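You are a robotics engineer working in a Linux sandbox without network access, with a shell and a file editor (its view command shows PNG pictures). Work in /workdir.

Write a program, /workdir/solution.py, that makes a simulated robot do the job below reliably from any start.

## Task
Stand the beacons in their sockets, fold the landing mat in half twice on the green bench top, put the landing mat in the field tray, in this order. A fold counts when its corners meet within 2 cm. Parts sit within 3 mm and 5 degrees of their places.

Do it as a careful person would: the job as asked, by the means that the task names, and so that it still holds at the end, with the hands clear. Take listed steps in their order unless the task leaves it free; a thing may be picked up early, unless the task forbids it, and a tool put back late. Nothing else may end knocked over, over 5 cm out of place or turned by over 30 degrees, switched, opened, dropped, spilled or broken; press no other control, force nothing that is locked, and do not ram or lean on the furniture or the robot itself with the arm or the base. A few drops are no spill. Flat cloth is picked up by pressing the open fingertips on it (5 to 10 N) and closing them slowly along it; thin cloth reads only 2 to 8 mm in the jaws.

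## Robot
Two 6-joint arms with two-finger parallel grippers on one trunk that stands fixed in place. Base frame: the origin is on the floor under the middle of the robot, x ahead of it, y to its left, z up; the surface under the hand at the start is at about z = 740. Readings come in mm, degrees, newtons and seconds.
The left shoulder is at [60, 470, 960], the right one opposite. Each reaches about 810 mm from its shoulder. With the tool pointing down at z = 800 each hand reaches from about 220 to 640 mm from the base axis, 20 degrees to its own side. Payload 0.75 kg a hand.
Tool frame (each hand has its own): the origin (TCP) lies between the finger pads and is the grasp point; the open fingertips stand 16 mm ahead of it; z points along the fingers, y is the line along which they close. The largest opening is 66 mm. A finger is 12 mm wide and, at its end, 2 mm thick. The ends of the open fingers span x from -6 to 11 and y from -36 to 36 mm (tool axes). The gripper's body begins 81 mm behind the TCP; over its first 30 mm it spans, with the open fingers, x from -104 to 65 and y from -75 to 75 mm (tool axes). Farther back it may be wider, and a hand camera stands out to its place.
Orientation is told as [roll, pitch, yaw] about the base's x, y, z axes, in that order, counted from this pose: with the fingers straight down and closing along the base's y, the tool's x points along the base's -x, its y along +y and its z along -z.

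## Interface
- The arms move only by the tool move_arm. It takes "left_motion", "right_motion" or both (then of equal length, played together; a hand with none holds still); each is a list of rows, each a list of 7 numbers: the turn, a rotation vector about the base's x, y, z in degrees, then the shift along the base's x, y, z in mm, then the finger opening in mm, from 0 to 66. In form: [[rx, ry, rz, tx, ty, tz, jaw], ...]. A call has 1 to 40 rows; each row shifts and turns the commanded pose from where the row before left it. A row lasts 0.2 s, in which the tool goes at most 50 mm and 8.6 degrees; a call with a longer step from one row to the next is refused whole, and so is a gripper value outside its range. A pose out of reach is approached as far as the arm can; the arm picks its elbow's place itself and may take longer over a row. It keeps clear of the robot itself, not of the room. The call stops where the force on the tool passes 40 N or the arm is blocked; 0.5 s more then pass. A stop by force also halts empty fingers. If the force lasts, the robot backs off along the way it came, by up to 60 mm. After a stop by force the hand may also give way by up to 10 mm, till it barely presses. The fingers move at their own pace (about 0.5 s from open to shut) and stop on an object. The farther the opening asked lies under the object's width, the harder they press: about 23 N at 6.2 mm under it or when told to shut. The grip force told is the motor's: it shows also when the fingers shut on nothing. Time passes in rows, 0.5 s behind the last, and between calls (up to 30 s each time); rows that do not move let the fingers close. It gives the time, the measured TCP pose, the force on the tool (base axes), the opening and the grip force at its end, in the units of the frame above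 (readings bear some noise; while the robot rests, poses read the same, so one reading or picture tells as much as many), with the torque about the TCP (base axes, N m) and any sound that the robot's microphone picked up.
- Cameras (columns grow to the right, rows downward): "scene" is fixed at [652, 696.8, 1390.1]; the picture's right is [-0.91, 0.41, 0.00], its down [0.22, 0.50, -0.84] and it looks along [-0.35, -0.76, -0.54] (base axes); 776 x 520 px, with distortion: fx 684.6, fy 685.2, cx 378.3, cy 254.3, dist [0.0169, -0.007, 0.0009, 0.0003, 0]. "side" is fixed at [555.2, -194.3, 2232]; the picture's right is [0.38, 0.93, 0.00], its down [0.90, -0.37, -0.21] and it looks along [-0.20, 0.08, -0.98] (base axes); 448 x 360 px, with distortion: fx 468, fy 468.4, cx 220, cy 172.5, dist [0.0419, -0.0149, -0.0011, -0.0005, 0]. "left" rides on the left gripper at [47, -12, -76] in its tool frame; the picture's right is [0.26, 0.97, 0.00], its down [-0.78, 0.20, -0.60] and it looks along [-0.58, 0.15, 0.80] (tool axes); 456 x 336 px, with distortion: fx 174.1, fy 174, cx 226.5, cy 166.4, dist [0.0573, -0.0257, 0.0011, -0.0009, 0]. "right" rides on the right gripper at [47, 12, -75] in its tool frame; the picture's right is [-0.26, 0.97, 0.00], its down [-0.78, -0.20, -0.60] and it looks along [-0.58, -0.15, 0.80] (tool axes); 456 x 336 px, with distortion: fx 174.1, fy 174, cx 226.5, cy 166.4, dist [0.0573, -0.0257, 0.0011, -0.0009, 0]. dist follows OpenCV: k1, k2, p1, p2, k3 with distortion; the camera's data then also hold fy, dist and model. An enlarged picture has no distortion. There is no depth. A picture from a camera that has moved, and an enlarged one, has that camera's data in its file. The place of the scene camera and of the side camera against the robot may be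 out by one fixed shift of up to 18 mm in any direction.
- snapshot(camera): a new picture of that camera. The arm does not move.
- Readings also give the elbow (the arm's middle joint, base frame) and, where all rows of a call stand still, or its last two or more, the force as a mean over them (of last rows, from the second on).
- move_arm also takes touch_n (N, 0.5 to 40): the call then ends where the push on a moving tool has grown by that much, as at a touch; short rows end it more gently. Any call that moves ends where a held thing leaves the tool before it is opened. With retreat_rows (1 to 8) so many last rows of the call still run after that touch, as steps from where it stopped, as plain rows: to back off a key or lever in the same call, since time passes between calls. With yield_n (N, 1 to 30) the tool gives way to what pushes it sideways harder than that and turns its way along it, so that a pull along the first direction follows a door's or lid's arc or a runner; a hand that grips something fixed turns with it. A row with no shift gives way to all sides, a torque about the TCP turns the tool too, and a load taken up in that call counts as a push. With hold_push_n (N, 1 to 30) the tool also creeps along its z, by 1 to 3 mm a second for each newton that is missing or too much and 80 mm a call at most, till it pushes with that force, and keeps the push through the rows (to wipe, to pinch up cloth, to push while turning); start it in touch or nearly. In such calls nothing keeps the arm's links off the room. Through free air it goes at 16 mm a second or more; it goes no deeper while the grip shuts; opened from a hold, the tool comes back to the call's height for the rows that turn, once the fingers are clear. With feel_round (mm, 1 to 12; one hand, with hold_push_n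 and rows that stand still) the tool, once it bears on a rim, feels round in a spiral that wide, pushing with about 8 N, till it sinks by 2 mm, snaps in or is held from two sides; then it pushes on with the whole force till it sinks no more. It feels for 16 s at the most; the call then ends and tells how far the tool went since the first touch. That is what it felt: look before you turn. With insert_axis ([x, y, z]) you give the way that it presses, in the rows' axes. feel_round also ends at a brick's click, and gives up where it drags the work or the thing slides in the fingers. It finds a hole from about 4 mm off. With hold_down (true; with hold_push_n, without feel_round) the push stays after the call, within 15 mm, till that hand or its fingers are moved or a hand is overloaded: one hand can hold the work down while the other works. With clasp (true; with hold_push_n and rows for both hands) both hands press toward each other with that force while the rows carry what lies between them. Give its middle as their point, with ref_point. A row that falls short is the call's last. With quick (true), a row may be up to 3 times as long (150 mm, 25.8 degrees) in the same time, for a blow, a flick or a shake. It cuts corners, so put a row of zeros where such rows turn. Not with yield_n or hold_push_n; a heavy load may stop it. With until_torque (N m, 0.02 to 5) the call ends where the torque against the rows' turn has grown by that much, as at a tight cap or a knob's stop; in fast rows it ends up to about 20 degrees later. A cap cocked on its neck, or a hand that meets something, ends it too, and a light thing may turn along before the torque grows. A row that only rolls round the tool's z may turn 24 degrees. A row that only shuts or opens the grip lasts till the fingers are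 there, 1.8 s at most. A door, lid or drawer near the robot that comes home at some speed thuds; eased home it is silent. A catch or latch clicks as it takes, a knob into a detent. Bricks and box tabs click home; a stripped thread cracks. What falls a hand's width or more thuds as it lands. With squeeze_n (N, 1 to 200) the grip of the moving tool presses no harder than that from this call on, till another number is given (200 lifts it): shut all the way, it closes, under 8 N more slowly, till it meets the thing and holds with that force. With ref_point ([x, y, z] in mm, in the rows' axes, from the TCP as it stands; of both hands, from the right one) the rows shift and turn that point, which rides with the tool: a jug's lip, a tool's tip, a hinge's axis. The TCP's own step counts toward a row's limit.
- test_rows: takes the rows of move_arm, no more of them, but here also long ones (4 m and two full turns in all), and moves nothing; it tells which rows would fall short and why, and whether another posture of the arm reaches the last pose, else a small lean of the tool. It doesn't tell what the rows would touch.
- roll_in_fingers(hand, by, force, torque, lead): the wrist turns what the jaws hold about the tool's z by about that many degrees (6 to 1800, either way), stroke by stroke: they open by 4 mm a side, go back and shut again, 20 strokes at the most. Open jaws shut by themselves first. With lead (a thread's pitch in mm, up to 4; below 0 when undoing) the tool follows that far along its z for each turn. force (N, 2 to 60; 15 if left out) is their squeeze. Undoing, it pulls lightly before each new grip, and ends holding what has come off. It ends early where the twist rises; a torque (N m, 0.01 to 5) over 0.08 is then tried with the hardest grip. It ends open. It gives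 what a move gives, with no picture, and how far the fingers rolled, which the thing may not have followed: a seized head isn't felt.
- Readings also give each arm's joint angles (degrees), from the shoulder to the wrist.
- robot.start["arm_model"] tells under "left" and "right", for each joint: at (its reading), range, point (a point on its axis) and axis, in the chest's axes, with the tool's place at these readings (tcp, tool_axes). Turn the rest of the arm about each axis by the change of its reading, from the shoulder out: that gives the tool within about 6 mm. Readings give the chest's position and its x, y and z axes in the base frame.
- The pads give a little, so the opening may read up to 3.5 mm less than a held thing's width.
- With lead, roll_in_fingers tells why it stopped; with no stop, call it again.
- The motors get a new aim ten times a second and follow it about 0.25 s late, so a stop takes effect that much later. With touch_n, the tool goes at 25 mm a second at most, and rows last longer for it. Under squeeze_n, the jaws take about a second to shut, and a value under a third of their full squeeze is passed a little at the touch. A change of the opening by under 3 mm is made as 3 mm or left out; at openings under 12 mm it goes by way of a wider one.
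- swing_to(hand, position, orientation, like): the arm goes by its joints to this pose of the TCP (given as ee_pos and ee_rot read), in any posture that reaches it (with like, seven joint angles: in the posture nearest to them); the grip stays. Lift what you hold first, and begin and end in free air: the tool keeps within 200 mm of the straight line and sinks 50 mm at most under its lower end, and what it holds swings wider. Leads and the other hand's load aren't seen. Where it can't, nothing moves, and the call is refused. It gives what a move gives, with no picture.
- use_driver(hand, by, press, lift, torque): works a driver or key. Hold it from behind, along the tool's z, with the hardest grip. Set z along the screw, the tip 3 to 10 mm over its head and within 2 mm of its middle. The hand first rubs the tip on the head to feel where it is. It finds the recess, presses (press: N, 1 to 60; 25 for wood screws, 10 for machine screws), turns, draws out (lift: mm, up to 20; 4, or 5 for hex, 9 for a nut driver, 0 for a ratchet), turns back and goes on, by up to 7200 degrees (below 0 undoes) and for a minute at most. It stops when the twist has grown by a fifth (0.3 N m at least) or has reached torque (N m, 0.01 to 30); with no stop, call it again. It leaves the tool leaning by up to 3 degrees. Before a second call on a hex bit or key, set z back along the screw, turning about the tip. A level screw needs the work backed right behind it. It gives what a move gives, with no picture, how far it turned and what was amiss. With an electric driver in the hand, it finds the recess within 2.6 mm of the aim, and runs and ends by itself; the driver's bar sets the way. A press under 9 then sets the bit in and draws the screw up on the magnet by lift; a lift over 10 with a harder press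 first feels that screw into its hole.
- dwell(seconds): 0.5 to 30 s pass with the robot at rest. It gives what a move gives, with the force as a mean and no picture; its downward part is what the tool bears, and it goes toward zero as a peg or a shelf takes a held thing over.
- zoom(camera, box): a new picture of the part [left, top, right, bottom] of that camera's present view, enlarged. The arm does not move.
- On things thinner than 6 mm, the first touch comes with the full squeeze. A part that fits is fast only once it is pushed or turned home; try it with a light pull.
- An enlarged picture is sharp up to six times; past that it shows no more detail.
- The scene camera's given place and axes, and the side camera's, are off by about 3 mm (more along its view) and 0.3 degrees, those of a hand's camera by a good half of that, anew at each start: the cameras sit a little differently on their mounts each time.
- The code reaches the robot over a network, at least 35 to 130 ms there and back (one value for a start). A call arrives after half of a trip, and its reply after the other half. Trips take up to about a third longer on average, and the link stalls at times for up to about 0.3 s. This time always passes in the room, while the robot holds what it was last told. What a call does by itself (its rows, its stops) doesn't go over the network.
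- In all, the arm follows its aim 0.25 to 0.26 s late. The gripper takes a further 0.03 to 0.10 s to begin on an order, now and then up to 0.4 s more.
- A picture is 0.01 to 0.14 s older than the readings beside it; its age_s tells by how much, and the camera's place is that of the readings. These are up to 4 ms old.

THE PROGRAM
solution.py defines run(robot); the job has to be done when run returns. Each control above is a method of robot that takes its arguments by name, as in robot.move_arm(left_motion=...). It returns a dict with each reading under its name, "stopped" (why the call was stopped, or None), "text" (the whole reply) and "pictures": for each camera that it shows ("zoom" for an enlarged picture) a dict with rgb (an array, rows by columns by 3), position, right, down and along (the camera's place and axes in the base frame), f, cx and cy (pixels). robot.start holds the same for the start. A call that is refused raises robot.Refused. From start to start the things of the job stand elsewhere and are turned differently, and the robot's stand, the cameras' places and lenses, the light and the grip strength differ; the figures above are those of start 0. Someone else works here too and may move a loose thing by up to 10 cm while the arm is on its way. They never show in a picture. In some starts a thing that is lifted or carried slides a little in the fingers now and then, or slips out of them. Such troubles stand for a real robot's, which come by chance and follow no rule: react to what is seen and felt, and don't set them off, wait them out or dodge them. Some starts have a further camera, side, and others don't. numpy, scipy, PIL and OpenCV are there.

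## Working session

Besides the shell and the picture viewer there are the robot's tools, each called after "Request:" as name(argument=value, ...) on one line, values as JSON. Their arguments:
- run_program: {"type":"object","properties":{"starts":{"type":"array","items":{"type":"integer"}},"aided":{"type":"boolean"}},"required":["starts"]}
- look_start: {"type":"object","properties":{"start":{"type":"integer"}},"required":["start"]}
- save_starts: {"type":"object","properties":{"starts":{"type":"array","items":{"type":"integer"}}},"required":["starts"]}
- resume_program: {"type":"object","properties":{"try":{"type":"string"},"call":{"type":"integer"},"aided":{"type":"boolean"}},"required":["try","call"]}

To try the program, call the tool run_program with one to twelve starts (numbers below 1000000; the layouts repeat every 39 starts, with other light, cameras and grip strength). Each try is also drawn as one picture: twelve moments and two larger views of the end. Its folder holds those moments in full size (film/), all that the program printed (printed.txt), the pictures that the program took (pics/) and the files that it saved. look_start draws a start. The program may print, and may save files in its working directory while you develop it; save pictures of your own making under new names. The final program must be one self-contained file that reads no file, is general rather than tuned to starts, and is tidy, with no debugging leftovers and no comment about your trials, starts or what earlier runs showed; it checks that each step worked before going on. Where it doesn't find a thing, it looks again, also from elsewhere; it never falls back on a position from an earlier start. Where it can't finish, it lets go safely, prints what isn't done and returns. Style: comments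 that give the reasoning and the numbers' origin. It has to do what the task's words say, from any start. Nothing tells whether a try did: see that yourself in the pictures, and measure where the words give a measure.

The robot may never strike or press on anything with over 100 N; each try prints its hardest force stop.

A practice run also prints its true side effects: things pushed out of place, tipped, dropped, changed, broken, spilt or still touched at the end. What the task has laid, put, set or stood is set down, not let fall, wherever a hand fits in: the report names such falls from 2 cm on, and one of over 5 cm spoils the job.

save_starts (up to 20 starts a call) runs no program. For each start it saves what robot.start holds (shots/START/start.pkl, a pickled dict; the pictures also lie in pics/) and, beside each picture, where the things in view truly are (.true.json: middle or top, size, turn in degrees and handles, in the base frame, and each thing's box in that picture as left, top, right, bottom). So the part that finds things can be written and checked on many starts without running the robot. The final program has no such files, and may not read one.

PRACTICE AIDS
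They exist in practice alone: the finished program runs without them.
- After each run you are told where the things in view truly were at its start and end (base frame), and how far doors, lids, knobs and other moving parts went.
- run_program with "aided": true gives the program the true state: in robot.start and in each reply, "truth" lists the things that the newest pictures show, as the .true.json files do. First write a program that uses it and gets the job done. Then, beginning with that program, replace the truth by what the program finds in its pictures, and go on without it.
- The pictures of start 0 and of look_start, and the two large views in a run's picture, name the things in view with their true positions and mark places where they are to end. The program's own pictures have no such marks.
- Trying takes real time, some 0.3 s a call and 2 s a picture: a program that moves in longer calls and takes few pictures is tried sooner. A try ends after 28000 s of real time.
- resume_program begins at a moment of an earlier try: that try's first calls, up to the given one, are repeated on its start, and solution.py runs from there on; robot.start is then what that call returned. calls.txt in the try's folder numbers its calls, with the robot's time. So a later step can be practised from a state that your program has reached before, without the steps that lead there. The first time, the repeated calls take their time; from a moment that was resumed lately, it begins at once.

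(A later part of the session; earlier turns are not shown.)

```bash
cd /workdir; for s in 1 17 3 6 7 20 11 14 16 19 24 33; do echo "== $s"; grep -E '^(VAR|LAID|HANG|HALF|BEFORE|FLAT|F1|FOLD1|F2|RIDGE|BOTH|S0|IN=|Q[0-9]=|END=|GAVE|  mids)' runs/037_start$s/log.txt | cut -c1-190; done
```

```text
== 1
VAR rev 28 30
LAID [[294, 127, 130], [289, -229, 133], [555, -229, 0], [555, 106, 0]] tips [[290, 118, 124], [291, -218, 130]] far 334 open 0.73
HANG1 [[240, 118, 380], [233, -226, 367], [273, -215, 52], [252, 112, 59]] tips [[235, 111, 372], [235, -210, 362]] far 327 open 0.11
HALF [[509, 125, 159], [501, -227, 157], [319, -214, 4], [311, 105, 3]] tips [[504, 115, 153], [503, -218, 154]] far 318 open 0.56
BEFORE [[321, 103, 14], [306, -214, 12], [316, -220, 0], [305, 107, 7]] tips [[317, 95, 7], [306, -201, 8]] far 327 open 0.42
F1 [[316, 112, 10], [311, -222, 7], [316, -222, 0], [309, 111, 11]] tips [[241, 617, 311], [239, -619, 302]] far 332 open 0.43
FOLD1 err [7, 1, -1] [-5, 0, 7] open 0.43
F2 holds [[328, -52], [442, -53]] [40, 0] margin 14 gap 30 spare [36, 41] stand 30 true mid [314, -55, 8] [313, -56, 6]
RIDGE [[354, 108, 10], [357, -215, 8], [324, -224, 0], [329, 101, 10]] tips [[326, 152, 132], [443, -48, 27]] far 324 open 0.41
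BOTH [[336, 85, 10], [337, -192, 7], [300, -189, 0], [307, 65, 11]] tips [[332, -53, 16], [446, -46, 35]] far 254 open 0.36
HANG2 [[363, 92, 11], [326, 40, 32], [286, 78, 50], [308, 72, 45]] tips [[332, 61, 168], [448, 59, 161]] far 23 open 0.07
LAID2 [[352, 27, 11], [322, -8, 7], [273, -22, 11], [298, -17, 10]] tips [[331, -120, 10], [449, -121, 13]] far 25 open 0.21
F2 [[348, 28, 11], [324, -9, 7], [273, -22, 11], [298, -15, 11]] tips [[240, 616, 328], [241, -616, 318]] far 25 open 0.23
F2= [[37, 32, 11], [13, -4, 7], [-38, -17, 11], [-13, -10, 11]] at [310, -5] spread 90 flat 90 open 0.23
GAVE UP fold 2
== 17
VAR mid 28 30
LAID [[290, 130, 130], [293, -236, 131], [535, -223, 0], [528, 113, 0]] tips [[291, 120, 124], [292, -216, 132]] far 335 open 0.66
BEFORE [[268, 124, 13], [269, -237, 7], [522, -225, 0], [514, 109, 6]] tips [[267, 114, 8], [266, -216, 7]] far 333 open 0.72
FLAT [[300, 118, 1], [286, -230, 16], [521, -225, 0], [514, 109, 4]] tips [[239, 617, 306], [239, -616, 298]] far 333 open 0.71
  mids [399, 117, 2] [403, -233, 8]
HANG1 [[214, 125, 29], [241, -222, 32], [280, -223, 83], [241, 123, 113]] tips [[250, 103, 175], [246, -207, 170]] far 349 open 0.15
LAID1 [[284, 123, 0], [302, -225, 0], [386, -220, 0], [376, 127, 0]] tips [[434, 108, 10], [433, -209, 10]] far 346 open 0.43
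F1 [[285, 123, 0], [302, -226, 0], [383, -220, 0], [375, 127, 0]] tips [[240, 619, 315], [242, -618, 310]] far 346 open 0.44
FOLD1 err [-90, -4, 0] [-80, -6, 0] open 0.44
F2 holds [[318, -47], [379, -52]] [42, -20] margin 4 gap 18 spare [38, 28] stand 18 true mid [294, -52, 0] [379, -47, 0]
RIDGE [[309, 111, 0], [332, -207, 1], [380, -180, 0], [366, 92, 0]] tips [[318, 157, 133], [381, -45, 28]] far 271 open 0.34
BOTH [[269, 69, 0], [308, -166, 2], [383, -167, 0], [359, 82, 0]] tips [[321, -51, 19], [385, -43, 36]] far 249 open 0.3
HANG2 [[303, 100, 46], [336, 58, 43], [363, 60, 33], [386, 59, 24]] tips [[320, 61, 166], [386, 61, 163]] far 24 open 0.09
LAID2 [[269, -5, 0], [333, -11, 4], [375, 6, 15], [380, 19, 6]] tips [[320, -123, 12], [388, -121, 13]] far 16 open 0.18
F2 [[268, -4, 0], [332, -11, 7], [375, 5, 15], [380, 18, 4]] tips [[237, 615, 328], [242, -617, 315]] far 17 open 0.19
F2= [[-71, -6, 0], [-7, -13, 7], [36, 3, 15], [41, 16, 4]] at [339, 2] spread 114 flat 114 open 0.19
GAVE UP fold 2
== 3
VAR rev 48 30
LAID [[292, 126, 110], [285, -213, 141], [562, -218, 1], [551, 128, 0]] tips [[287, 115, 121], [290, -212, 126]] far 346 open 0.76
HANG1 [[244, 125, 363], [228, -210, 381], [256, -213, 50], [251, 129, 60]] tips [[237, 111, 372], [235, -210, 366]] far 342 open 0.08
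HALF [[507, 121, 140], [500, -218, 168], [266, -215, 11], [278, 121, 0]] tips [[502, 112, 152], [502, -214, 153]] far 336 open 0.63
BEFORE [[294, 116, 2], [267, -208, 22], [259, -217, 2], [279, 120, 0]] tips [[286, 103, 8], [271, -206, 7]] far 337 open 0.47
F1 [[293, 118, 4], [251, -210, 14], [260, -216, 1], [279, 120, 0]] tips [[239, 617, 311], [240, -615, 299]] far 336 open 0.47
FOLD1 err [14, -2, 4] [-9, 6, 13] open 0.47
F2 holds [[293, -48], [404, -56]] [24, -20] margin 9 gap 23 spare [48, 19] stand 10 true mid [272, -46, 9] [270, -48, 0]
RIDGE [[317, 99, 2], [294, -211, 12], [296, -219, 7], [302, 103, 0]] tips [[293, 155, 130], [402, -55, 47]] far 322 open 0.38
BOTH [[293, 62, 2], [282, -172, 22], [293, -197, 9], [282, 70, 0]] tips [[298, -49, 18], [402, -54, 55]] far 268 open 0.33
HANG2 [[285, 80, 58], [273, 19, 59], [419, -3, 6], [394, 90, 0]] tips [[298, 60, 167], [405, 60, 162]] far 95 open 0.14
LAID2 [[283, -12, 4], [297, -51, 0], [423, -13, 0], [432, 61, 47]] tips [[298, -121, 10], [406, -121, 11]] far 88 open 0.21
F2 [[281, -12, 3], [297, -50, 0], [423, -12, 0], [433, 64, 43]] tips [[238, 617, 326], [242, -617, 313]] far 88 open 0.22
F2= [[-77, -10, 3], [-61, -48, 0], [65, -10, 0], [74, 67, 43]] at [359, -2] spread 183 flat 178 open 0.22
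GAVE UP fold 2
== 6
VAR mid 48 30
LAID [[285, 126, 127], [289, -233, 130], [542, -227, 0], [522, 116, 9]] tips [[285, 117, 125], [287, -215, 130]] far 343 open 0.67
BEFORE [[267, 122, 8], [271, -230, 6], [522, -230, 0], [514, 111, 6]] tips [[267, 113, 6], [268, -212, 7]] far 341 open 0.72
FLAT [[280, 118, 2], [274, -221, 21], [522, -230, 0], [514, 112, 7]] tips [[236, 616, 305], [240, -616, 303]] far 342 open 0.72
  mids [397, 115, 4] [398, -225, 10]
HANG1 [[215, 124, 39], [238, -216, 65], [276, -233, 95], [251, 104, 64]] tips [[250, 103, 175], [249, -207, 177]] far 339 open 0.14
LAID1 [[295, 129, 5], [329, -211, 0], [365, -233, 1], [360, 111, 4]] tips [[433, 113, 10], [437, -212, 11]] far 344 open 0.41
F1 [[297, 129, 4], [329, -212, 0], [365, -233, 1], [356, 110, 0]] tips [[239, 620, 317], [240, -618, 311]] far 343 open 0.42
FOLD1 err [-59, 19, 4] [-36, 21, -1] open 0.42
F2 holds [[332, -40], [402, -52]] [42, -20] margin 7 gap 21 spare [39, 11] stand 32 true mid [313, -41, 2] [360, -61, 0]
RIDGE [[326, 102, 3], [364, -183, 1], [390, -198, 0], [361, 69, 1]] tips [[330, 163, 133], [404, -48, 53]] far 268 open 0.32
BOTH [[283, 44, 0], [346, -152, 2], [385, -186, 2], [336, 34, 2]] tips [[338, -43, 20], [405, -48, 55]] far 225 open 0.26
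HANG2 [[313, 87, 67], [321, 41, 76], [364, 52, 12], [379, 54, 31]] tips [[337, 61, 168], [407, 60, 162]] far 24 open 0.09
LAID2 [[269, -46, 0], [362, -67, 5], [375, 24, 5], [364, 3, 10]] tips [[339, -121, 12], [409, -118, 12]] far 24 open 0.16
F2 [[265, -46, 0], [363, -67, 4], [377, 24, 0], [365, 2, 7]] tips [[240, 616, 324], [239, -618, 315]] far 26 open 0.18
F2= [[-78, -24, 0], [20, -45, 4], [35, 46, 0], [23, 24, 7]] at [343, -21] spread 132 flat 132 open 0.18
GAVE UP fold 2
== 7
VAR rev 28 36
LAID [[292, 126, 128], [288, -237, 130], [546, -231, 0], [542, 114, 0]] tips [[289, 116, 125], [288, -215, 128]] far 344 open 0.73
HANG1 [[238, 121, 375], [238, -230, 365], [266, -220, 66], [264, 109, 66]] tips [[234, 111, 371], [236, -210, 364]] far 328 open 0.11
HALF [[505, 124, 156], [504, -238, 157], [322, -212, 3], [368, 106, 8]] tips [[503, 113, 153], [502, -216, 155]] far 321 open 0.5
BEFORE [[368, 103, 13], [302, -223, 9], [279, -222, 0], [364, 112, 2]] tips [[365, 94, 8], [306, -202, 6]] far 344 open 0.42
F1 [[365, 114, 7], [299, -224, 0], [279, -223, 0], [365, 112, 3]] tips [[240, 618, 316], [237, -617, 304]] far 345 open 0.43
FOLD1 err [-1, 2, 4] [20, -1, 0] open 0.43
F2 holds [[334, -72], [443, -64]] [40, -4] margin 14 gap 31 spare [32, 41] stand 32 true mid [332, -55, 4] [322, -56, 2]
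RIDGE [[390, 99, 7], [348, -213, 1], [315, -213, 0], [388, 95, 5]] tips [[333, 132, 130], [447, -58, 26]] far 316 open 0.37
BOTH [[382, 95, 4], [356, -208, 0], [300, -174, 0], [378, 88, 5]] tips [[340, -75, 16], [449, -56, 34]] far 272 open 0.34
HANG2 [[419, 95, 12], [342, 35, 31], [280, 46, 90], [407, 62, 3]] tips [[340, 61, 168], [453, 60, 165]] far 154 open 0.09
LAID2 [[408, 32, 1], [330, -21, 16], [271, -79, 0], [393, 21, 6]] tips [[340, -121, 11], [452, -121, 12]] far 158 open 0.22
F2 [[404, 35, 2], [330, -21, 15], [271, -76, 0], [392, 21, 6]] tips [[239, 614, 328], [240, -616, 318]] far 155 open 0.22
F2= [[55, 45, 2], [-19, -11, 15], [-79, -66, 0], [43, 31, 6]] at [349, -10] spread 174 flat 174 open 0.22
GAVE UP fold 2
== 20
VAR mid 28 36
LAID [[290, 123, 125], [287, -234, 143], [522, -229, 0], [514, 114, 1]] tips [[291, 118, 120], [289, -218, 131]] far 342 open 0.62
BEFORE [[267, 121, 11], [266, -232, 19], [512, -234, 0], [512, 109, 1]] tips [[267, 114, 6], [268, -216, 6]] far 342 open 0.73
FLAT [[265, 118, 0], [286, -224, 18], [511, -234, 0], [512, 109, 1]] tips [[236, 614, 308], [238, -620, 301]] far 342 open 0.72
  mids [379, 111, 0] [396, -235, 6]
HANG1 [[230, 124, 42], [247, -215, 20], [283, -232, 75], [247, 101, 101]] tips [[248, 100, 176], [247, -207, 170]] far 335 open 0.17
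LAID1 [[293, 124, 5], [285, -211, 0], [361, -225, 6], [380, 76, 14]] tips [[435, 108, 10], [437, -209, 10]] far 301 open 0.42
F1 [[292, 123, 4], [289, -214, 0], [361, -224, 1], [379, 74, 15]] tips [[244, 614, 314], [242, -616, 310]] far 298 open 0.41
FOLD1 err [-87, 49, -11] [-72, 10, -1] open 0.41
F2 holds [[317, -42], [399, -49]] [42, -16] margin 14 gap 32 spare [43, 24] stand 17 true mid [290, -45, 2] [370, -75, 8]
RIDGE [[314, 104, 5], [333, -203, 0], [377, -189, 0], [383, 60, 14]] tips [[312, 165, 135], [400, -44, 28]] far 248 open 0.34
BOTH [[305, 91, 5], [307, -166, 0], [375, -176, 0], [380, 53, 10]] tips [[321, -43, 19], [403, -41, 37]] far 228 open 0.32
HANG2 [[315, 80, 23], [305, 18, 50], [355, 41, 13], [383, 66, 42]] tips [[321, 61, 167], [406, 61, 163]] far 47 open 0.08
LAID2 [[318, 21, 7], [316, -34, 25], [350, 8, 14], [392, -5, 52]] tips [[320, -120, 7], [405, -119, 11]] far 58 open 0.16
F2 [[320, 26, 4], [315, -21, 11], [359, 18, 4], [395, 5, 36]] tips [[235, 611, 327], [242, -619, 317]] far 49 open 0.17
F2= [[-27, 19, 4], [-32, -28, 11], [12, 11, 4], [48, -2, 36]] at [347, 7] spread 88 flat 84 open 0.17
GAVE UP fold 2
== 11
VAR rev 48 36
LAID [[287, 122, 126], [293, -225, 144], [561, -223, 2], [550, 121, 0]] tips [[288, 116, 118], [293, -217, 131]] far 345 open 0.74
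HANG1 [[233, 117, 381], [235, -221, 376], [265, -210, 52], [259, 123, 65]] tips [[235, 110, 373], [233, -209, 362]] far 333 open 0.12
HALF [[503, 122, 157], [501, -224, 167], [310, -230, 3], [289, 99, 0]] tips [[503, 116, 150], [502, -216, 156]] far 330 open 0.59
BEFORE [[300, 91, 14], [286, -215, 18], [278, -227, 4], [290, 97, 0]] tips [[298, 83, 5], [288, -209, 7]] far 325 open 0.44
F1 [[291, 97, 10], [281, -216, 19], [277, -227, 3], [292, 100, 0]] tips [[237, 614, 310], [241, -618, 303]] far 328 open 0.44
FOLD1 err [-1, -3, 10] [4, 12, 16] open 0.44
F2 holds [[308, -62], [413, -56]] [34, -16] margin 14 gap 30 spare [31, 20] stand 15 true mid [286, -59, 14] [284, -64, 2]
RIDGE [[320, 99, 8], [327, -204, 18], [311, -215, 2], [313, 88, 0]] tips [[310, 145, 132], [414, -51, 48]] far 302 open 0.36
BOTH [[299, 61, 7], [334, -184, 18], [317, -198, 6], [300, 55, 0]] tips [[308, -62, 19], [418, -49, 61]] far 253 open 0.32
HANG2 [[283, 88, 59], [367, -12, 13], [281, 66, 24], [280, 80, 58]] tips [[308, 60, 168], [423, 62, 166]] far 36 open 0.11
LAID2 [[297, -5, 11], [358, -24, 0], [298, 19, 0], [296, -8, 5]] tips [[305, -121, 13], [421, -122, 10]] far 27 open 0.18
F2 [[294, -5, 10], [358, -25, 0], [297, 18, 0], [294, -5, 2]] tips [[238, 612, 332], [245, -615, 318]] far 23 open 0.19
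F2= [[-17, -1, 10], [47, -21, 0], [-14, 22, 0], [-17, -1, 2]] at [310, -4] spread 74 flat 74 open 0.19
S0= [[-23, -11, 3], [52, -14, 0], [-12, 26, 0], [-17, 0, 0]] at [308, -21] spread 75 flat 75 open 0.17
IN= [[-21, -24, 9], [45, 15, 4], [-10, 18, 5], [-14, -10, 4]] at [364, -432] spread 77 flat 77 open 0.17
Q0= [[-10, -19, 12], [44, 16, 4], [-15, 16, 11], [-19, -14, 6]] at [352, -433] spread 69 flat 69 open 0.17
Q1= [[6, -9, 17], [34, 18, 4], [-22, 12, 13], [-17, -21, 6]] at [347, -434] spread 64 flat 64 open 0.17
Q2= [[-3, -5, 16], [23, 18, 4], [-16, 5, 14], [-3, -18, 5]] at [342, -435] spread 45 flat 45 open 0.16
END= [[-4, -6, 16], [23, 19, 4], [-16, 5, 14], [-3, -19, 4]] at [342, -435] spread 46 flat 46 open 0.16
== 14
VAR mid 48 36
LAID [[288, 129, 123], [290, -235, 129], [555, -228, 0], [546, 121, 0]] tips [[290, 118, 124], [289, -218, 128]] far 349 open 0.74
BEFORE [[267, 126, 6], [268, -231, 7], [545, -229, 0], [540, 115, 2]] tips [[268, 115, 7], [267, -215, 6]] far 343 open 0.77
FLAT [[268, 127, 9], [275, -231, 10], [545, -229, 0], [540, 115, 2]] tips [[239, 618, 308], [239, -617, 300]] far 343 open 0.78
  mids [404, 121, 6] [410, -230, 5]
HANG1 [[248, 127, 27], [229, -230, 41], [270, -232, 67], [249, 117, 64]] tips [[248, 103, 176], [248, -207, 176]] far 349 open 0.14
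LAID1 [[286, 130, 2], [286, -229, 0], [361, -223, 0], [328, 120, 0]] tips [[435, 108, 10], [436, -209, 9]] far 344 open 0.46
F1 [[290, 129, 2], [286, -229, 0], [362, -223, 0], [326, 120, 0]] tips [[240, 620, 313], [243, -619, 311]] far 344 open 0.47
FOLD1 err [-36, 9, 2] [-76, -6, 0] open 0.47
F2 holds [[311, -51], [402, -50]] [38, -16] margin 12 gap 26 spare [35, 22] stand 14 true mid [288, -50, 1] [344, -52, 0]
RIDGE [[313, 112, 2], [331, -208, 0], [373, -194, 0], [344, 92, 0]] tips [[309, 152, 132], [406, -44, 46]] far 287 open 0.37
BOTH [[283, 72, 1], [311, -165, 0], [369, -171, 0], [336, 74, 0]] tips [[314, -52, 16], [408, -41, 56]] far 246 open 0.32
HANG2 [[286, 77, 41], [300, 1, 75], [374, 50, 11], [366, 53, 26]] tips [[315, 61, 167], [413, 62, 167]] far 17 open 0.1
LAID2 [[281, -3, 2], [303, -50, 0], [369, 17, 6], [365, 16, 6]] tips [[314, -121, 10], [412, -121, 13]] far 4 open 0.19
F2 [[282, -1, 2], [304, -49, 0], [366, 17, 1], [369, 21, 0]] tips [[237, 614, 328], [243, -616, 317]] far 5 open 0.2
F2= [[-48, 2, 2], [-26, -46, 0], [36, 20, 1], [39, 24, 0]] at [330, -3] spread 96 flat 96 open 0.2
GAVE UP fold 2
== 16
VAR rev 28 24
LAID [[535, 121, 333], [542, -228, 327], [587, -201, 18], [535, 121, 19]] tips [[540, 112, 326], [538, -211, 328]] far 325 open 0.09
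HANG1 [[233, 118, 385], [243, -232, 378], [281, -212, 72], [214, 116, 72]] tips [[233, 114, 374], [237, -213, 375]] far 334 open 0.08
HALF [[504, 122, 164], [506, -232, 154], [337, -197, 24], [288, 132, 1]] tips [[505, 116, 153], [502, -215, 152]] far 333 open 0.6
BEFORE [[291, 135, 18], [318, -180, 9], [325, -196, 20], [283, 146, 0]] tips [[291, 129, 5], [312, -163, 7]] far 344 open 0.39
F1 [[289, 141, 13], [305, -182, 5], [326, -197, 20], [283, 146, 0]] tips [[242, 616, 307], [241, -618, 308]] far 346 open 0.41
FOLD1 err [6, -5, 13] [-21, 15, -15] open 0.41
F2 holds [[317, -20], [415, -28]] [40, -8] margin 14 gap 29 spare [63, 20] stand 19 true mid [297, -21, 9] [304, -26, 10]
RIDGE [[325, 132, 10], [340, -189, 5], [353, -199, 6], [310, 135, 0]] tips [[315, 186, 132], [418, -20, 22]] far 336 open 0.37
BOTH [[293, 103, 10], [323, -166, 9], [324, -178, 9], [285, 94, 0]] tips [[322, -21, 18], [420, -18, 29]] far 274 open 0.33
HANG2 [[306, 84, 43], [326, 39, 12], [308, 58, 13], [276, 63, 47]] tips [[323, 60, 166], [423, 61, 165]] far 46 open 0.09
LAID2 [[292, -4, 18], [332, -4, 13], [307, 11, 5], [281, -13, 5]] tips [[321, -118, 6], [423, -119, 13]] far 34 open 0.17
F2 [[291, -3, 11], [335, -2, 13], [311, 16, 7], [282, -9, 0]] tips [[237, 614, 323], [244, -616, 315]] far 38 open 0.17
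F2= [[-14, -3, 11], [30, -2, 13], [6, 15, 7], [-23, -9, 0]] at [305, 1] spread 55 flat 53 open 0.17
S0= [[-16, -7, 13], [34, 1, 15], [6, 16, 9], [-24, -10, 0]] at [307, -12] spread 60 flat 58 open 0.17
IN= [[-43, -50, 9], [25, -2, 19], [31, 45, 4], [-13, 8, 6]] at [355, -398] spread 120 flat 120 open 0.17
Q0= [[-47, -42, 5], [30, 5, 7], [32, 27, 6], [-14, 11, 6]] at [355, -387] spread 104 flat 104 open 0.17
Q1= [[-31, -39, 17], [30, 5, 6], [27, 25, 6], [-26, 8, 9]] at [354, -385] spread 87 flat 87 open 0.17
Q2= [[-33, -37, 17], [32, 5, 5], [26, 22, 6], [-24, 11, 8]] at [352, -378] spread 83 flat 82 open 0.17
END= [[-33, -37, 17], [32, 5, 5], [26, 22, 6], [-24, 11, 8]] at [352, -378] spread 83 flat 82 open 0.17
== 19
VAR mid 28 24
LAID [[288, 125, 126], [291, -232, 128], [555, -226, 2], [547, 121, 0]] tips [[289, 116, 120], [291, -217, 128]] far 347 open 0.74
BEFORE [[268, 127, 11], [268, -228, 7], [549, -227, 0], [547, 119, 0]] tips [[267, 116, 5], [267, -214, 7]] far 346 open 0.8
FLAT [[256, 125, 7], [243, -226, 0], [549, -227, 0], [546, 120, 0]] tips [[238, 617, 307], [240, -616, 300]] far 347 open 0.82
  mids [401, 123, 4] [396, -227, 0]
HANG1 [[201, 115, 58], [238, -234, 39], [267, -232, 60], [228, 118, 56]] tips [[246, 108, 174], [247, -210, 177]] far 352 open 0.16
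LAID1 [[314, 119, 5], [288, -231, 0], [355, -226, 0], [321, 113, 0]] tips [[435, 114, 10], [436, -215, 10]] far 341 open 0.38
F1 [[317, 119, 1], [291, -231, 0], [354, -226, 0], [321, 112, 0]] tips [[240, 618, 316], [242, -618, 310]] far 340 open 0.39
FOLD1 err [-4, 7, 1] [-63, -5, 0] open 0.39
F2 holds [[329, -56], [430, -50]] [42, -4] margin 14 gap 30 spare [34, 37] stand 29 true mid [304, -56, 0] [338, -57, 0]
RIDGE [[346, 110, 2], [335, -220, 0], [387, -200, 0], [348, 101, 0]] tips [[328, 149, 132], [435, -46, 28]] far 304 open 0.34
BOTH [[314, 76, 1], [312, -179, 0], [368, -172, 0], [325, 66, 0]] tips [[335, -58, 17], [437, -43, 38]] far 242 open 0.28
HANG2 [[332, 86, 42], [301, 26, 51], [343, 77, 46], [331, 76, 51]] tips [[334, 62, 166], [440, 59, 167]] far 13 open 0.06
LAID2 [[328, 9, 0], [312, -46, 0], [337, -22, 13], [331, -11, 3]] tips [[334, -119, 5], [442, -121, 12]] far 16 open 0.14
F2 [[332, 14, 0], [313, -47, 0], [340, -17, 9], [333, -5, 0]] tips [[238, 612, 330], [241, -617, 320]] far 16 open 0.15
F2= [[2, 28, 0], [-16, -33, 0], [11, -3, 9], [3, 9, 0]] at [329, -14] spread 64 flat 64 open 0.15
S0= [[-1, 27, 0], [-13, -30, 0], [11, -5, 9], [3, 8, 2]] at [326, -29] spread 57 flat 57 open 0.13
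IN= [[0, 22, 4], [-6, -12, 5], [6, -11, 7], [1, 0, 4]] at [379, -428] spread 35 flat 35 open 0.14
Q0= [[2, 23, 4], [-7, -12, 5], [5, -12, 6], [1, 1, 5]] at [379, -418] spread 36 flat 36 open 0.13
Q1= [[6, 24, 4], [-9, -12, 4], [2, -12, 5], [0, 1, 4]] at [381, -407] spread 39 flat 39 open 0.13
Q2= [[9, 25, 4], [-11, -12, 5], [1, -12, 5], [0, -2, 4]] at [382, -397] spread 41 flat 41 open 0.14
END= [[9, 25, 4], [-11, -12, 4], [1, -11, 6], [0, -1, 4]] at [382, -397] spread 42 flat 42 open 0.14
== 24
VAR rev 48 24
LAID [[290, 125, 130], [294, -231, 132], [543, -235, 0], [548, 118, 0]] tips [[292, 120, 121], [292, -218, 129]] far 352 open 0.73
HANG1 [[233, 116, 380], [236, -226, 368], [269, -222, 63], [244, 122, 62]] tips [[235, 110, 372], [235, -212, 364]] far 344 open 0.12
HALF [[506, 124, 161], [504, -231, 157], [297, -230, 7], [294, 108, 0]] tips [[504, 117, 153], [501, -215, 155]] far 338 open 0.59
BEFORE [[306, 102, 15], [289, -227, 9], [280, -233, 4], [298, 106, 0]] tips [[305, 95, 6], [288, -216, 6]] far 339 open 0.45
F1 [[303, 107, 10], [282, -231, 3], [280, -234, 3], [299, 106, 0]] tips [[238, 616, 311], [239, -616, 301]] far 340 open 0.45
FOLD1 err [4, 1, 10] [2, 3, 0] open 0.45
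F2 holds [[312, -63], [417, -62]] [38, -8] margin 14 gap 28 spare [35, 45] stand 14 true mid [293, -62, 6] [290, -64, 2]
RIDGE [[330, 95, 8], [333, -216, 2], [325, -221, 1], [319, 89, 0]] tips [[311, 140, 133], [422, -55, 48]] far 310 open 0.37
BOTH [[309, 60, 8], [323, -179, 3], [320, -194, 0], [301, 52, 0]] tips [[316, -64, 16], [425, -53, 57]] far 246 open 0.31
HANG2 [[280, 75, 60], [301, 7, 69], [287, 38, 39], [282, 67, 52]] tips [[317, 61, 168], [426, 61, 155]] far 32 open 0.09
LAID2 [[288, -11, 20], [332, -89, 0], [296, -33, 0], [298, -8, 10]] tips [[315, -122, 12], [429, -120, 12]] far 26 open 0.16
F2 [[292, -4, 14], [331, -88, 0], [297, -32, 3], [300, -1, 9]] tips [[237, 615, 329], [243, -617, 319]] far 31 open 0.18
F2= [[-13, 27, 14], [26, -57, 0], [-8, -1, 3], [-5, 30, 9]] at [305, -31] spread 94 flat 93 open 0.18
GAVE UP fold 2
== 33
VAR mid 48 24
LAID [[287, 129, 119], [290, -236, 129], [551, -225, 0], [533, 107, 3]] tips [[291, 119, 118], [289, -217, 127]] far 333 open 0.69
BEFORE [[264, 123, 7], [268, -232, 8], [535, -229, 0], [527, 100, 4]] tips [[266, 113, 6], [267, -214, 6]] far 329 open 0.77
FLAT [[279, 122, 13], [286, -226, 19], [535, -229, 0], [528, 100, 4]] tips [[238, 613, 310], [241, -616, 301]] far 329 open 0.76
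  mids [404, 111, 8] [411, -228, 10]
HANG1 [[240, 127, 28], [232, -221, 47], [289, -230, 77], [255, 113, 70]] tips [[248, 107, 175], [250, -208, 175]] far 345 open 0.15
LAID1 [[297, 132, 0], [313, -215, 1], [371, -227, 0], [339, 111, 0]] tips [[436, 111, 10], [435, -212, 10]] far 340 open 0.43
F1 [[300, 131, 0], [317, -216, 0], [368, -227, 0], [338, 110, 0]] tips [[240, 616, 318], [242, -619, 310]] far 339 open 0.44
FOLD1 err [-37, 21, 0] [-51, 11, 0] open 0.44
F2 holds [[317, -42], [405, -53]] [42, -16] margin 14 gap 32 spare [42, 23] stand 17 true mid [309, -43, 0] [353, -59, 0]
RIDGE [[334, 117, 0], [357, -191, 0], [406, -193, 0], [354, 85, 0]] tips [[317, 165, 131], [409, -46, 48]] far 283 open 0.34
GAVE UP the mat could not be pinched
```

```bash
cd /workdir && ls runs/037_start1/k*; cat dev/kv.py; python3 dev/kv.py 4 480 0 runs/037_start{1,3,24,11}/k*_F1.pkl runs/037_start{1,3,24,11}/k*_RIDGE.pkl runs/037_start{1,3,24,11}/k*_F2.pkl
```

```text
runs/037_start1/k01_LAID.pkl
runs/037_start1/k02_HANG1.pkl
runs/037_start1/k03_HALF.pkl
runs/037_start1/k04_BEFORE.pkl
runs/037_start1/k05_F1.pkl
runs/037_start1/k06_RIDGE.pkl
runs/037_start1/k07_BOTH.pkl
runs/037_start1/k08_HANG2.pkl
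runs/037_start1/k09_LAID2.pkl
runs/037_start1/k10_F2.pkl
#!/usr/bin/env python3
"""kv.py ncols width view_index pkl... -> view/a.png (view_index may be a comma list; pN = plan of view N)"""
import sys, pickle, cv2, numpy as np, os
exec(open('/workdir/dev/lib.py').read())
def load(f):
    d = pickle.load(open(f, 'rb')); vs = []
    for w in d['views']:
        v = View.__new__(View); v.__dict__.update(w); vs.append(v)
    d['views'] = vs; return d
if __name__ == '__main__':
    nc, w, idx = int(sys.argv[1]), int(sys.argv[2]), sys.argv[3].split(','); ims = []
    for f in sys.argv[4:]:
        d = load(f)
        for i in idx:
            if i[0] == 'p':
                v = d['views'][int(i[1:])]; o = d['own'][:, :2]; c = (o.min(0) + o.max(0)) / 2; h = np.array([max(130, np.ptp(o[:, 0]) / 2 + 50), max(130, np.ptp(o[:, 1]) / 2 + 40)])
                if 'fold1' in f: c[0] += 70
                if 'fold2' in f or 'gath' in f or 'end' in f: c += [60, -60]
                P = Plan([v], c - h, c + h); im = np.clip(P.rgb, 0, 255).astype(np.uint8)
                for k, p in enumerate(o): cv2.circle(im, tuple(int(x) for x in p - P.low), 2, [(0, 0, 255), (0, 255, 255), (255, 0, 255), (255, 255, 0)][k], -1)
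                im = np.ascontiguousarray(im.transpose(1, 0, 2)[::-1, ::-1])
            else: im = d['views'][int(i)].rgb
            im = cv2.resize(im[..., ::-1], (w, int(im.shape[0] * w / im.shape[1])), interpolation=cv2.INTER_AREA if w < im.shape[1] else cv2.INTER_CUBIC)
            cv2.putText(im, f.split('/')[-2].split('start')[-1] + ' ' + os.path.basename(f)[:-4], (3, 14), 0, 0.45, (0, 255, 255), 1); ims.append(im)
    H = max(i.shape[0] for i in ims); ims = [np.pad(i, ((0, H - i.shape[0]), (0, 0), (0, 0))) for i in ims]
    while len(ims) % nc: ims.append(np.zeros_like(ims[0]))
    cv2.imwrite('/workdir/view/a.png', np.vstack([np.hstack(ims[r:r + nc]) for r in range(0, len(ims), nc)]))
```

View /workdir/view/a.png

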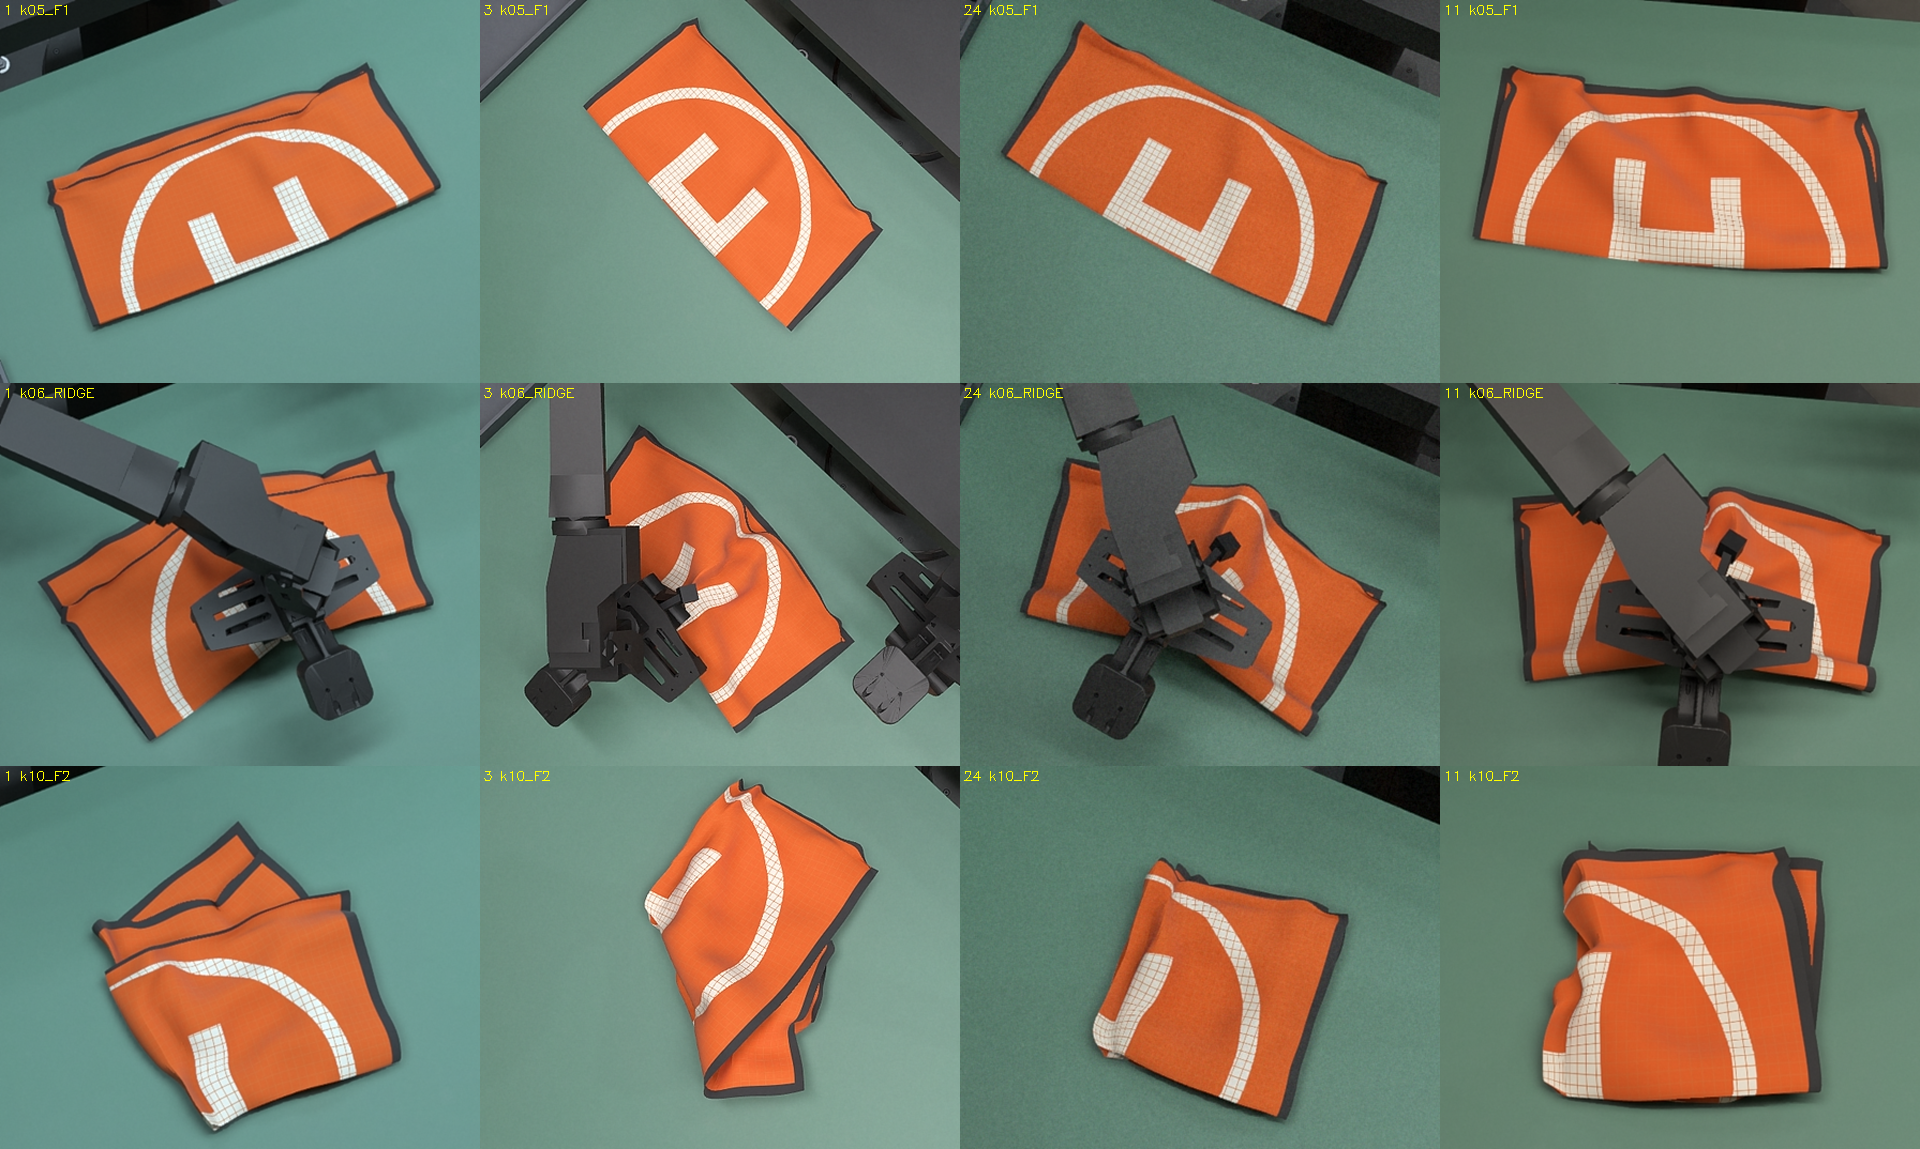

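```bash
cd /workdir && for r in 025 026 027 028 029 030 031 032 035 036; do echo "=== $r"; for d in runs/${r}_start*; do echo -n "${d##*start}: "; grep -E 'spread [0-9]+' $d/log.txt | grep -vE '^  ' | sed -E 's/^([A-Za-z0-9_=]+).*spread ([0-9]+).*/\1\2/' | tr '\n' ' '; echo; done; done 2>&1 | cut -c1-200
```

```text
=== 025
1: TIDY32 TIDY30 TIDY33 TIDY33 TIDIED32 
=== 026
1: TIDY32 TIDY15 TIDY23 TIDY19 TIDIED28 
=== 027
1: F2=26 G0=25 G1=25 IN=29 
11: F2=23 G0=19 G1=19 IN=21 
14: F2=66 G0=42 G1=63 IN=86 
16: F2=57 G0=33 G1=32 IN=35 
17: F2=32 G0=31 G1=20 IN=21 
19: F2=47 G0=25 G1=25 IN=30 
20: F2=38 G0=28 G1=26 IN=14 
24: F2=147 
3: F2=117 
33: F2=63 G0=44 G1=39 IN=28 
6: F2=32 G0=31 G1=33 IN=30 
7: F2=111 
=== 028
1: F2=160 
11: F2=60 S0=27 S1=14 IN=66 JIG=29 
14: F2=62 S0=50 S1=36 IN=78 JIG=56 
16: F2=75 S0=75 S1=67 IN=61 JIG=37 
17: F2=135 
19: F2=169 
20: F2=65 S0=48 S1=22 IN=119 JIG=112 
24: F2=76 S0=67 S1=61 IN=50 JIG=20 
3: F2=34 S0=19 S1=17 IN=86 JIG=134 
33: F2=80 
6: F2=94 
7: F2=163 
=== 029
1: F2=120 
11: F2=55 S0=38 S1=34 S2=13 IN=26 
14: F2=97 
16: F2=67 S0=36 S1=40 S2=40 S3=29 IN=41 
17: F2=30 S0=30 S1=26 S2=20 S3=24 IN=62 
19: F2=33 S0=30 S1=25 S2=24 S3=28 IN=79 
20: F2=164 
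24: F2=96 
3: F2=45 S0=26 S1=15 IN=19 
33: F2=69 S0=42 S1=27 S2=23 S3=20 IN=40 
6: F2=40 S0=20 S1=21 S2=22 S3=22 IN=33 
7: F2=75 S0=67 S1=66 S2=58 S3=54 IN=35 
=== 030
1: 
11: F2=21 IN=39 
14: F2=59 IN=62 
16: F2=133 
17: F2=30 IN=46 
19: F2=50 IN=79 
20: F2=32 IN=31 
24: F2=62 IN=59 
3: F2=46 IN=44 
33: F2=64 IN=64 
6: F2=61 IN=59 
7: F2=16 IN=18 
=== 031
1: grep: runs/031_start1/log.txt: No such file or directory

=== 032
3: grep: runs/032_start3/log.txt: No such file or directory

=== 035
1: F2a=42 F2=43 S0=40 W0=67 W1=72 W2=84 W3=62 IN=70 
11: F2a=30 F2=29 
14: F2a=128 F2=132 
16: F2a=49 F2=50 S0=46 W0=156 W1=151 W2=132 W3=131 IN=125 
17: F2a=95 F2=95 
19: F2a=80 F2=79 S0=63 W0=122 W1=127 W2=132 W3=131 IN=135 
20: F2a=163 F2=159 
24: F2a=63 F2=63 S0=73 W0=90 W1=96 W2=102 W3=100 IN=98 
3: F2a=103 F2=104 
33: 
6: F2a=121 F2=121 
7: 
=== 036
1: F2=56 S0=58 W0=60 W2=72 W3=68 IN=72 
11: F2=60 S0=60 W0=58 W2=63 W3=69 IN=61 
14: F2=35 S0=33 W0=33 W2=52 W3=68 IN=54 
16: 
17: F2=41 S0=43 W0=45 W2=46 W3=52 IN=47 
19: F2=35 S0=36 W0=86 W2=93 W3=86 IN=113 
20: F2=76 S0=71 W0=77 W2=80 W3=82 IN=92 
24: F2=38 S0=42 W0=66 W2=79 W3=91 IN=97 
3: F2=199 
33: F2=65 S0=61 W0=51 W2=50 W3=48 IN=48 
6: F2=29 S0=45 W0=52 W2=73 W3=83 IN=83 
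7: 
```

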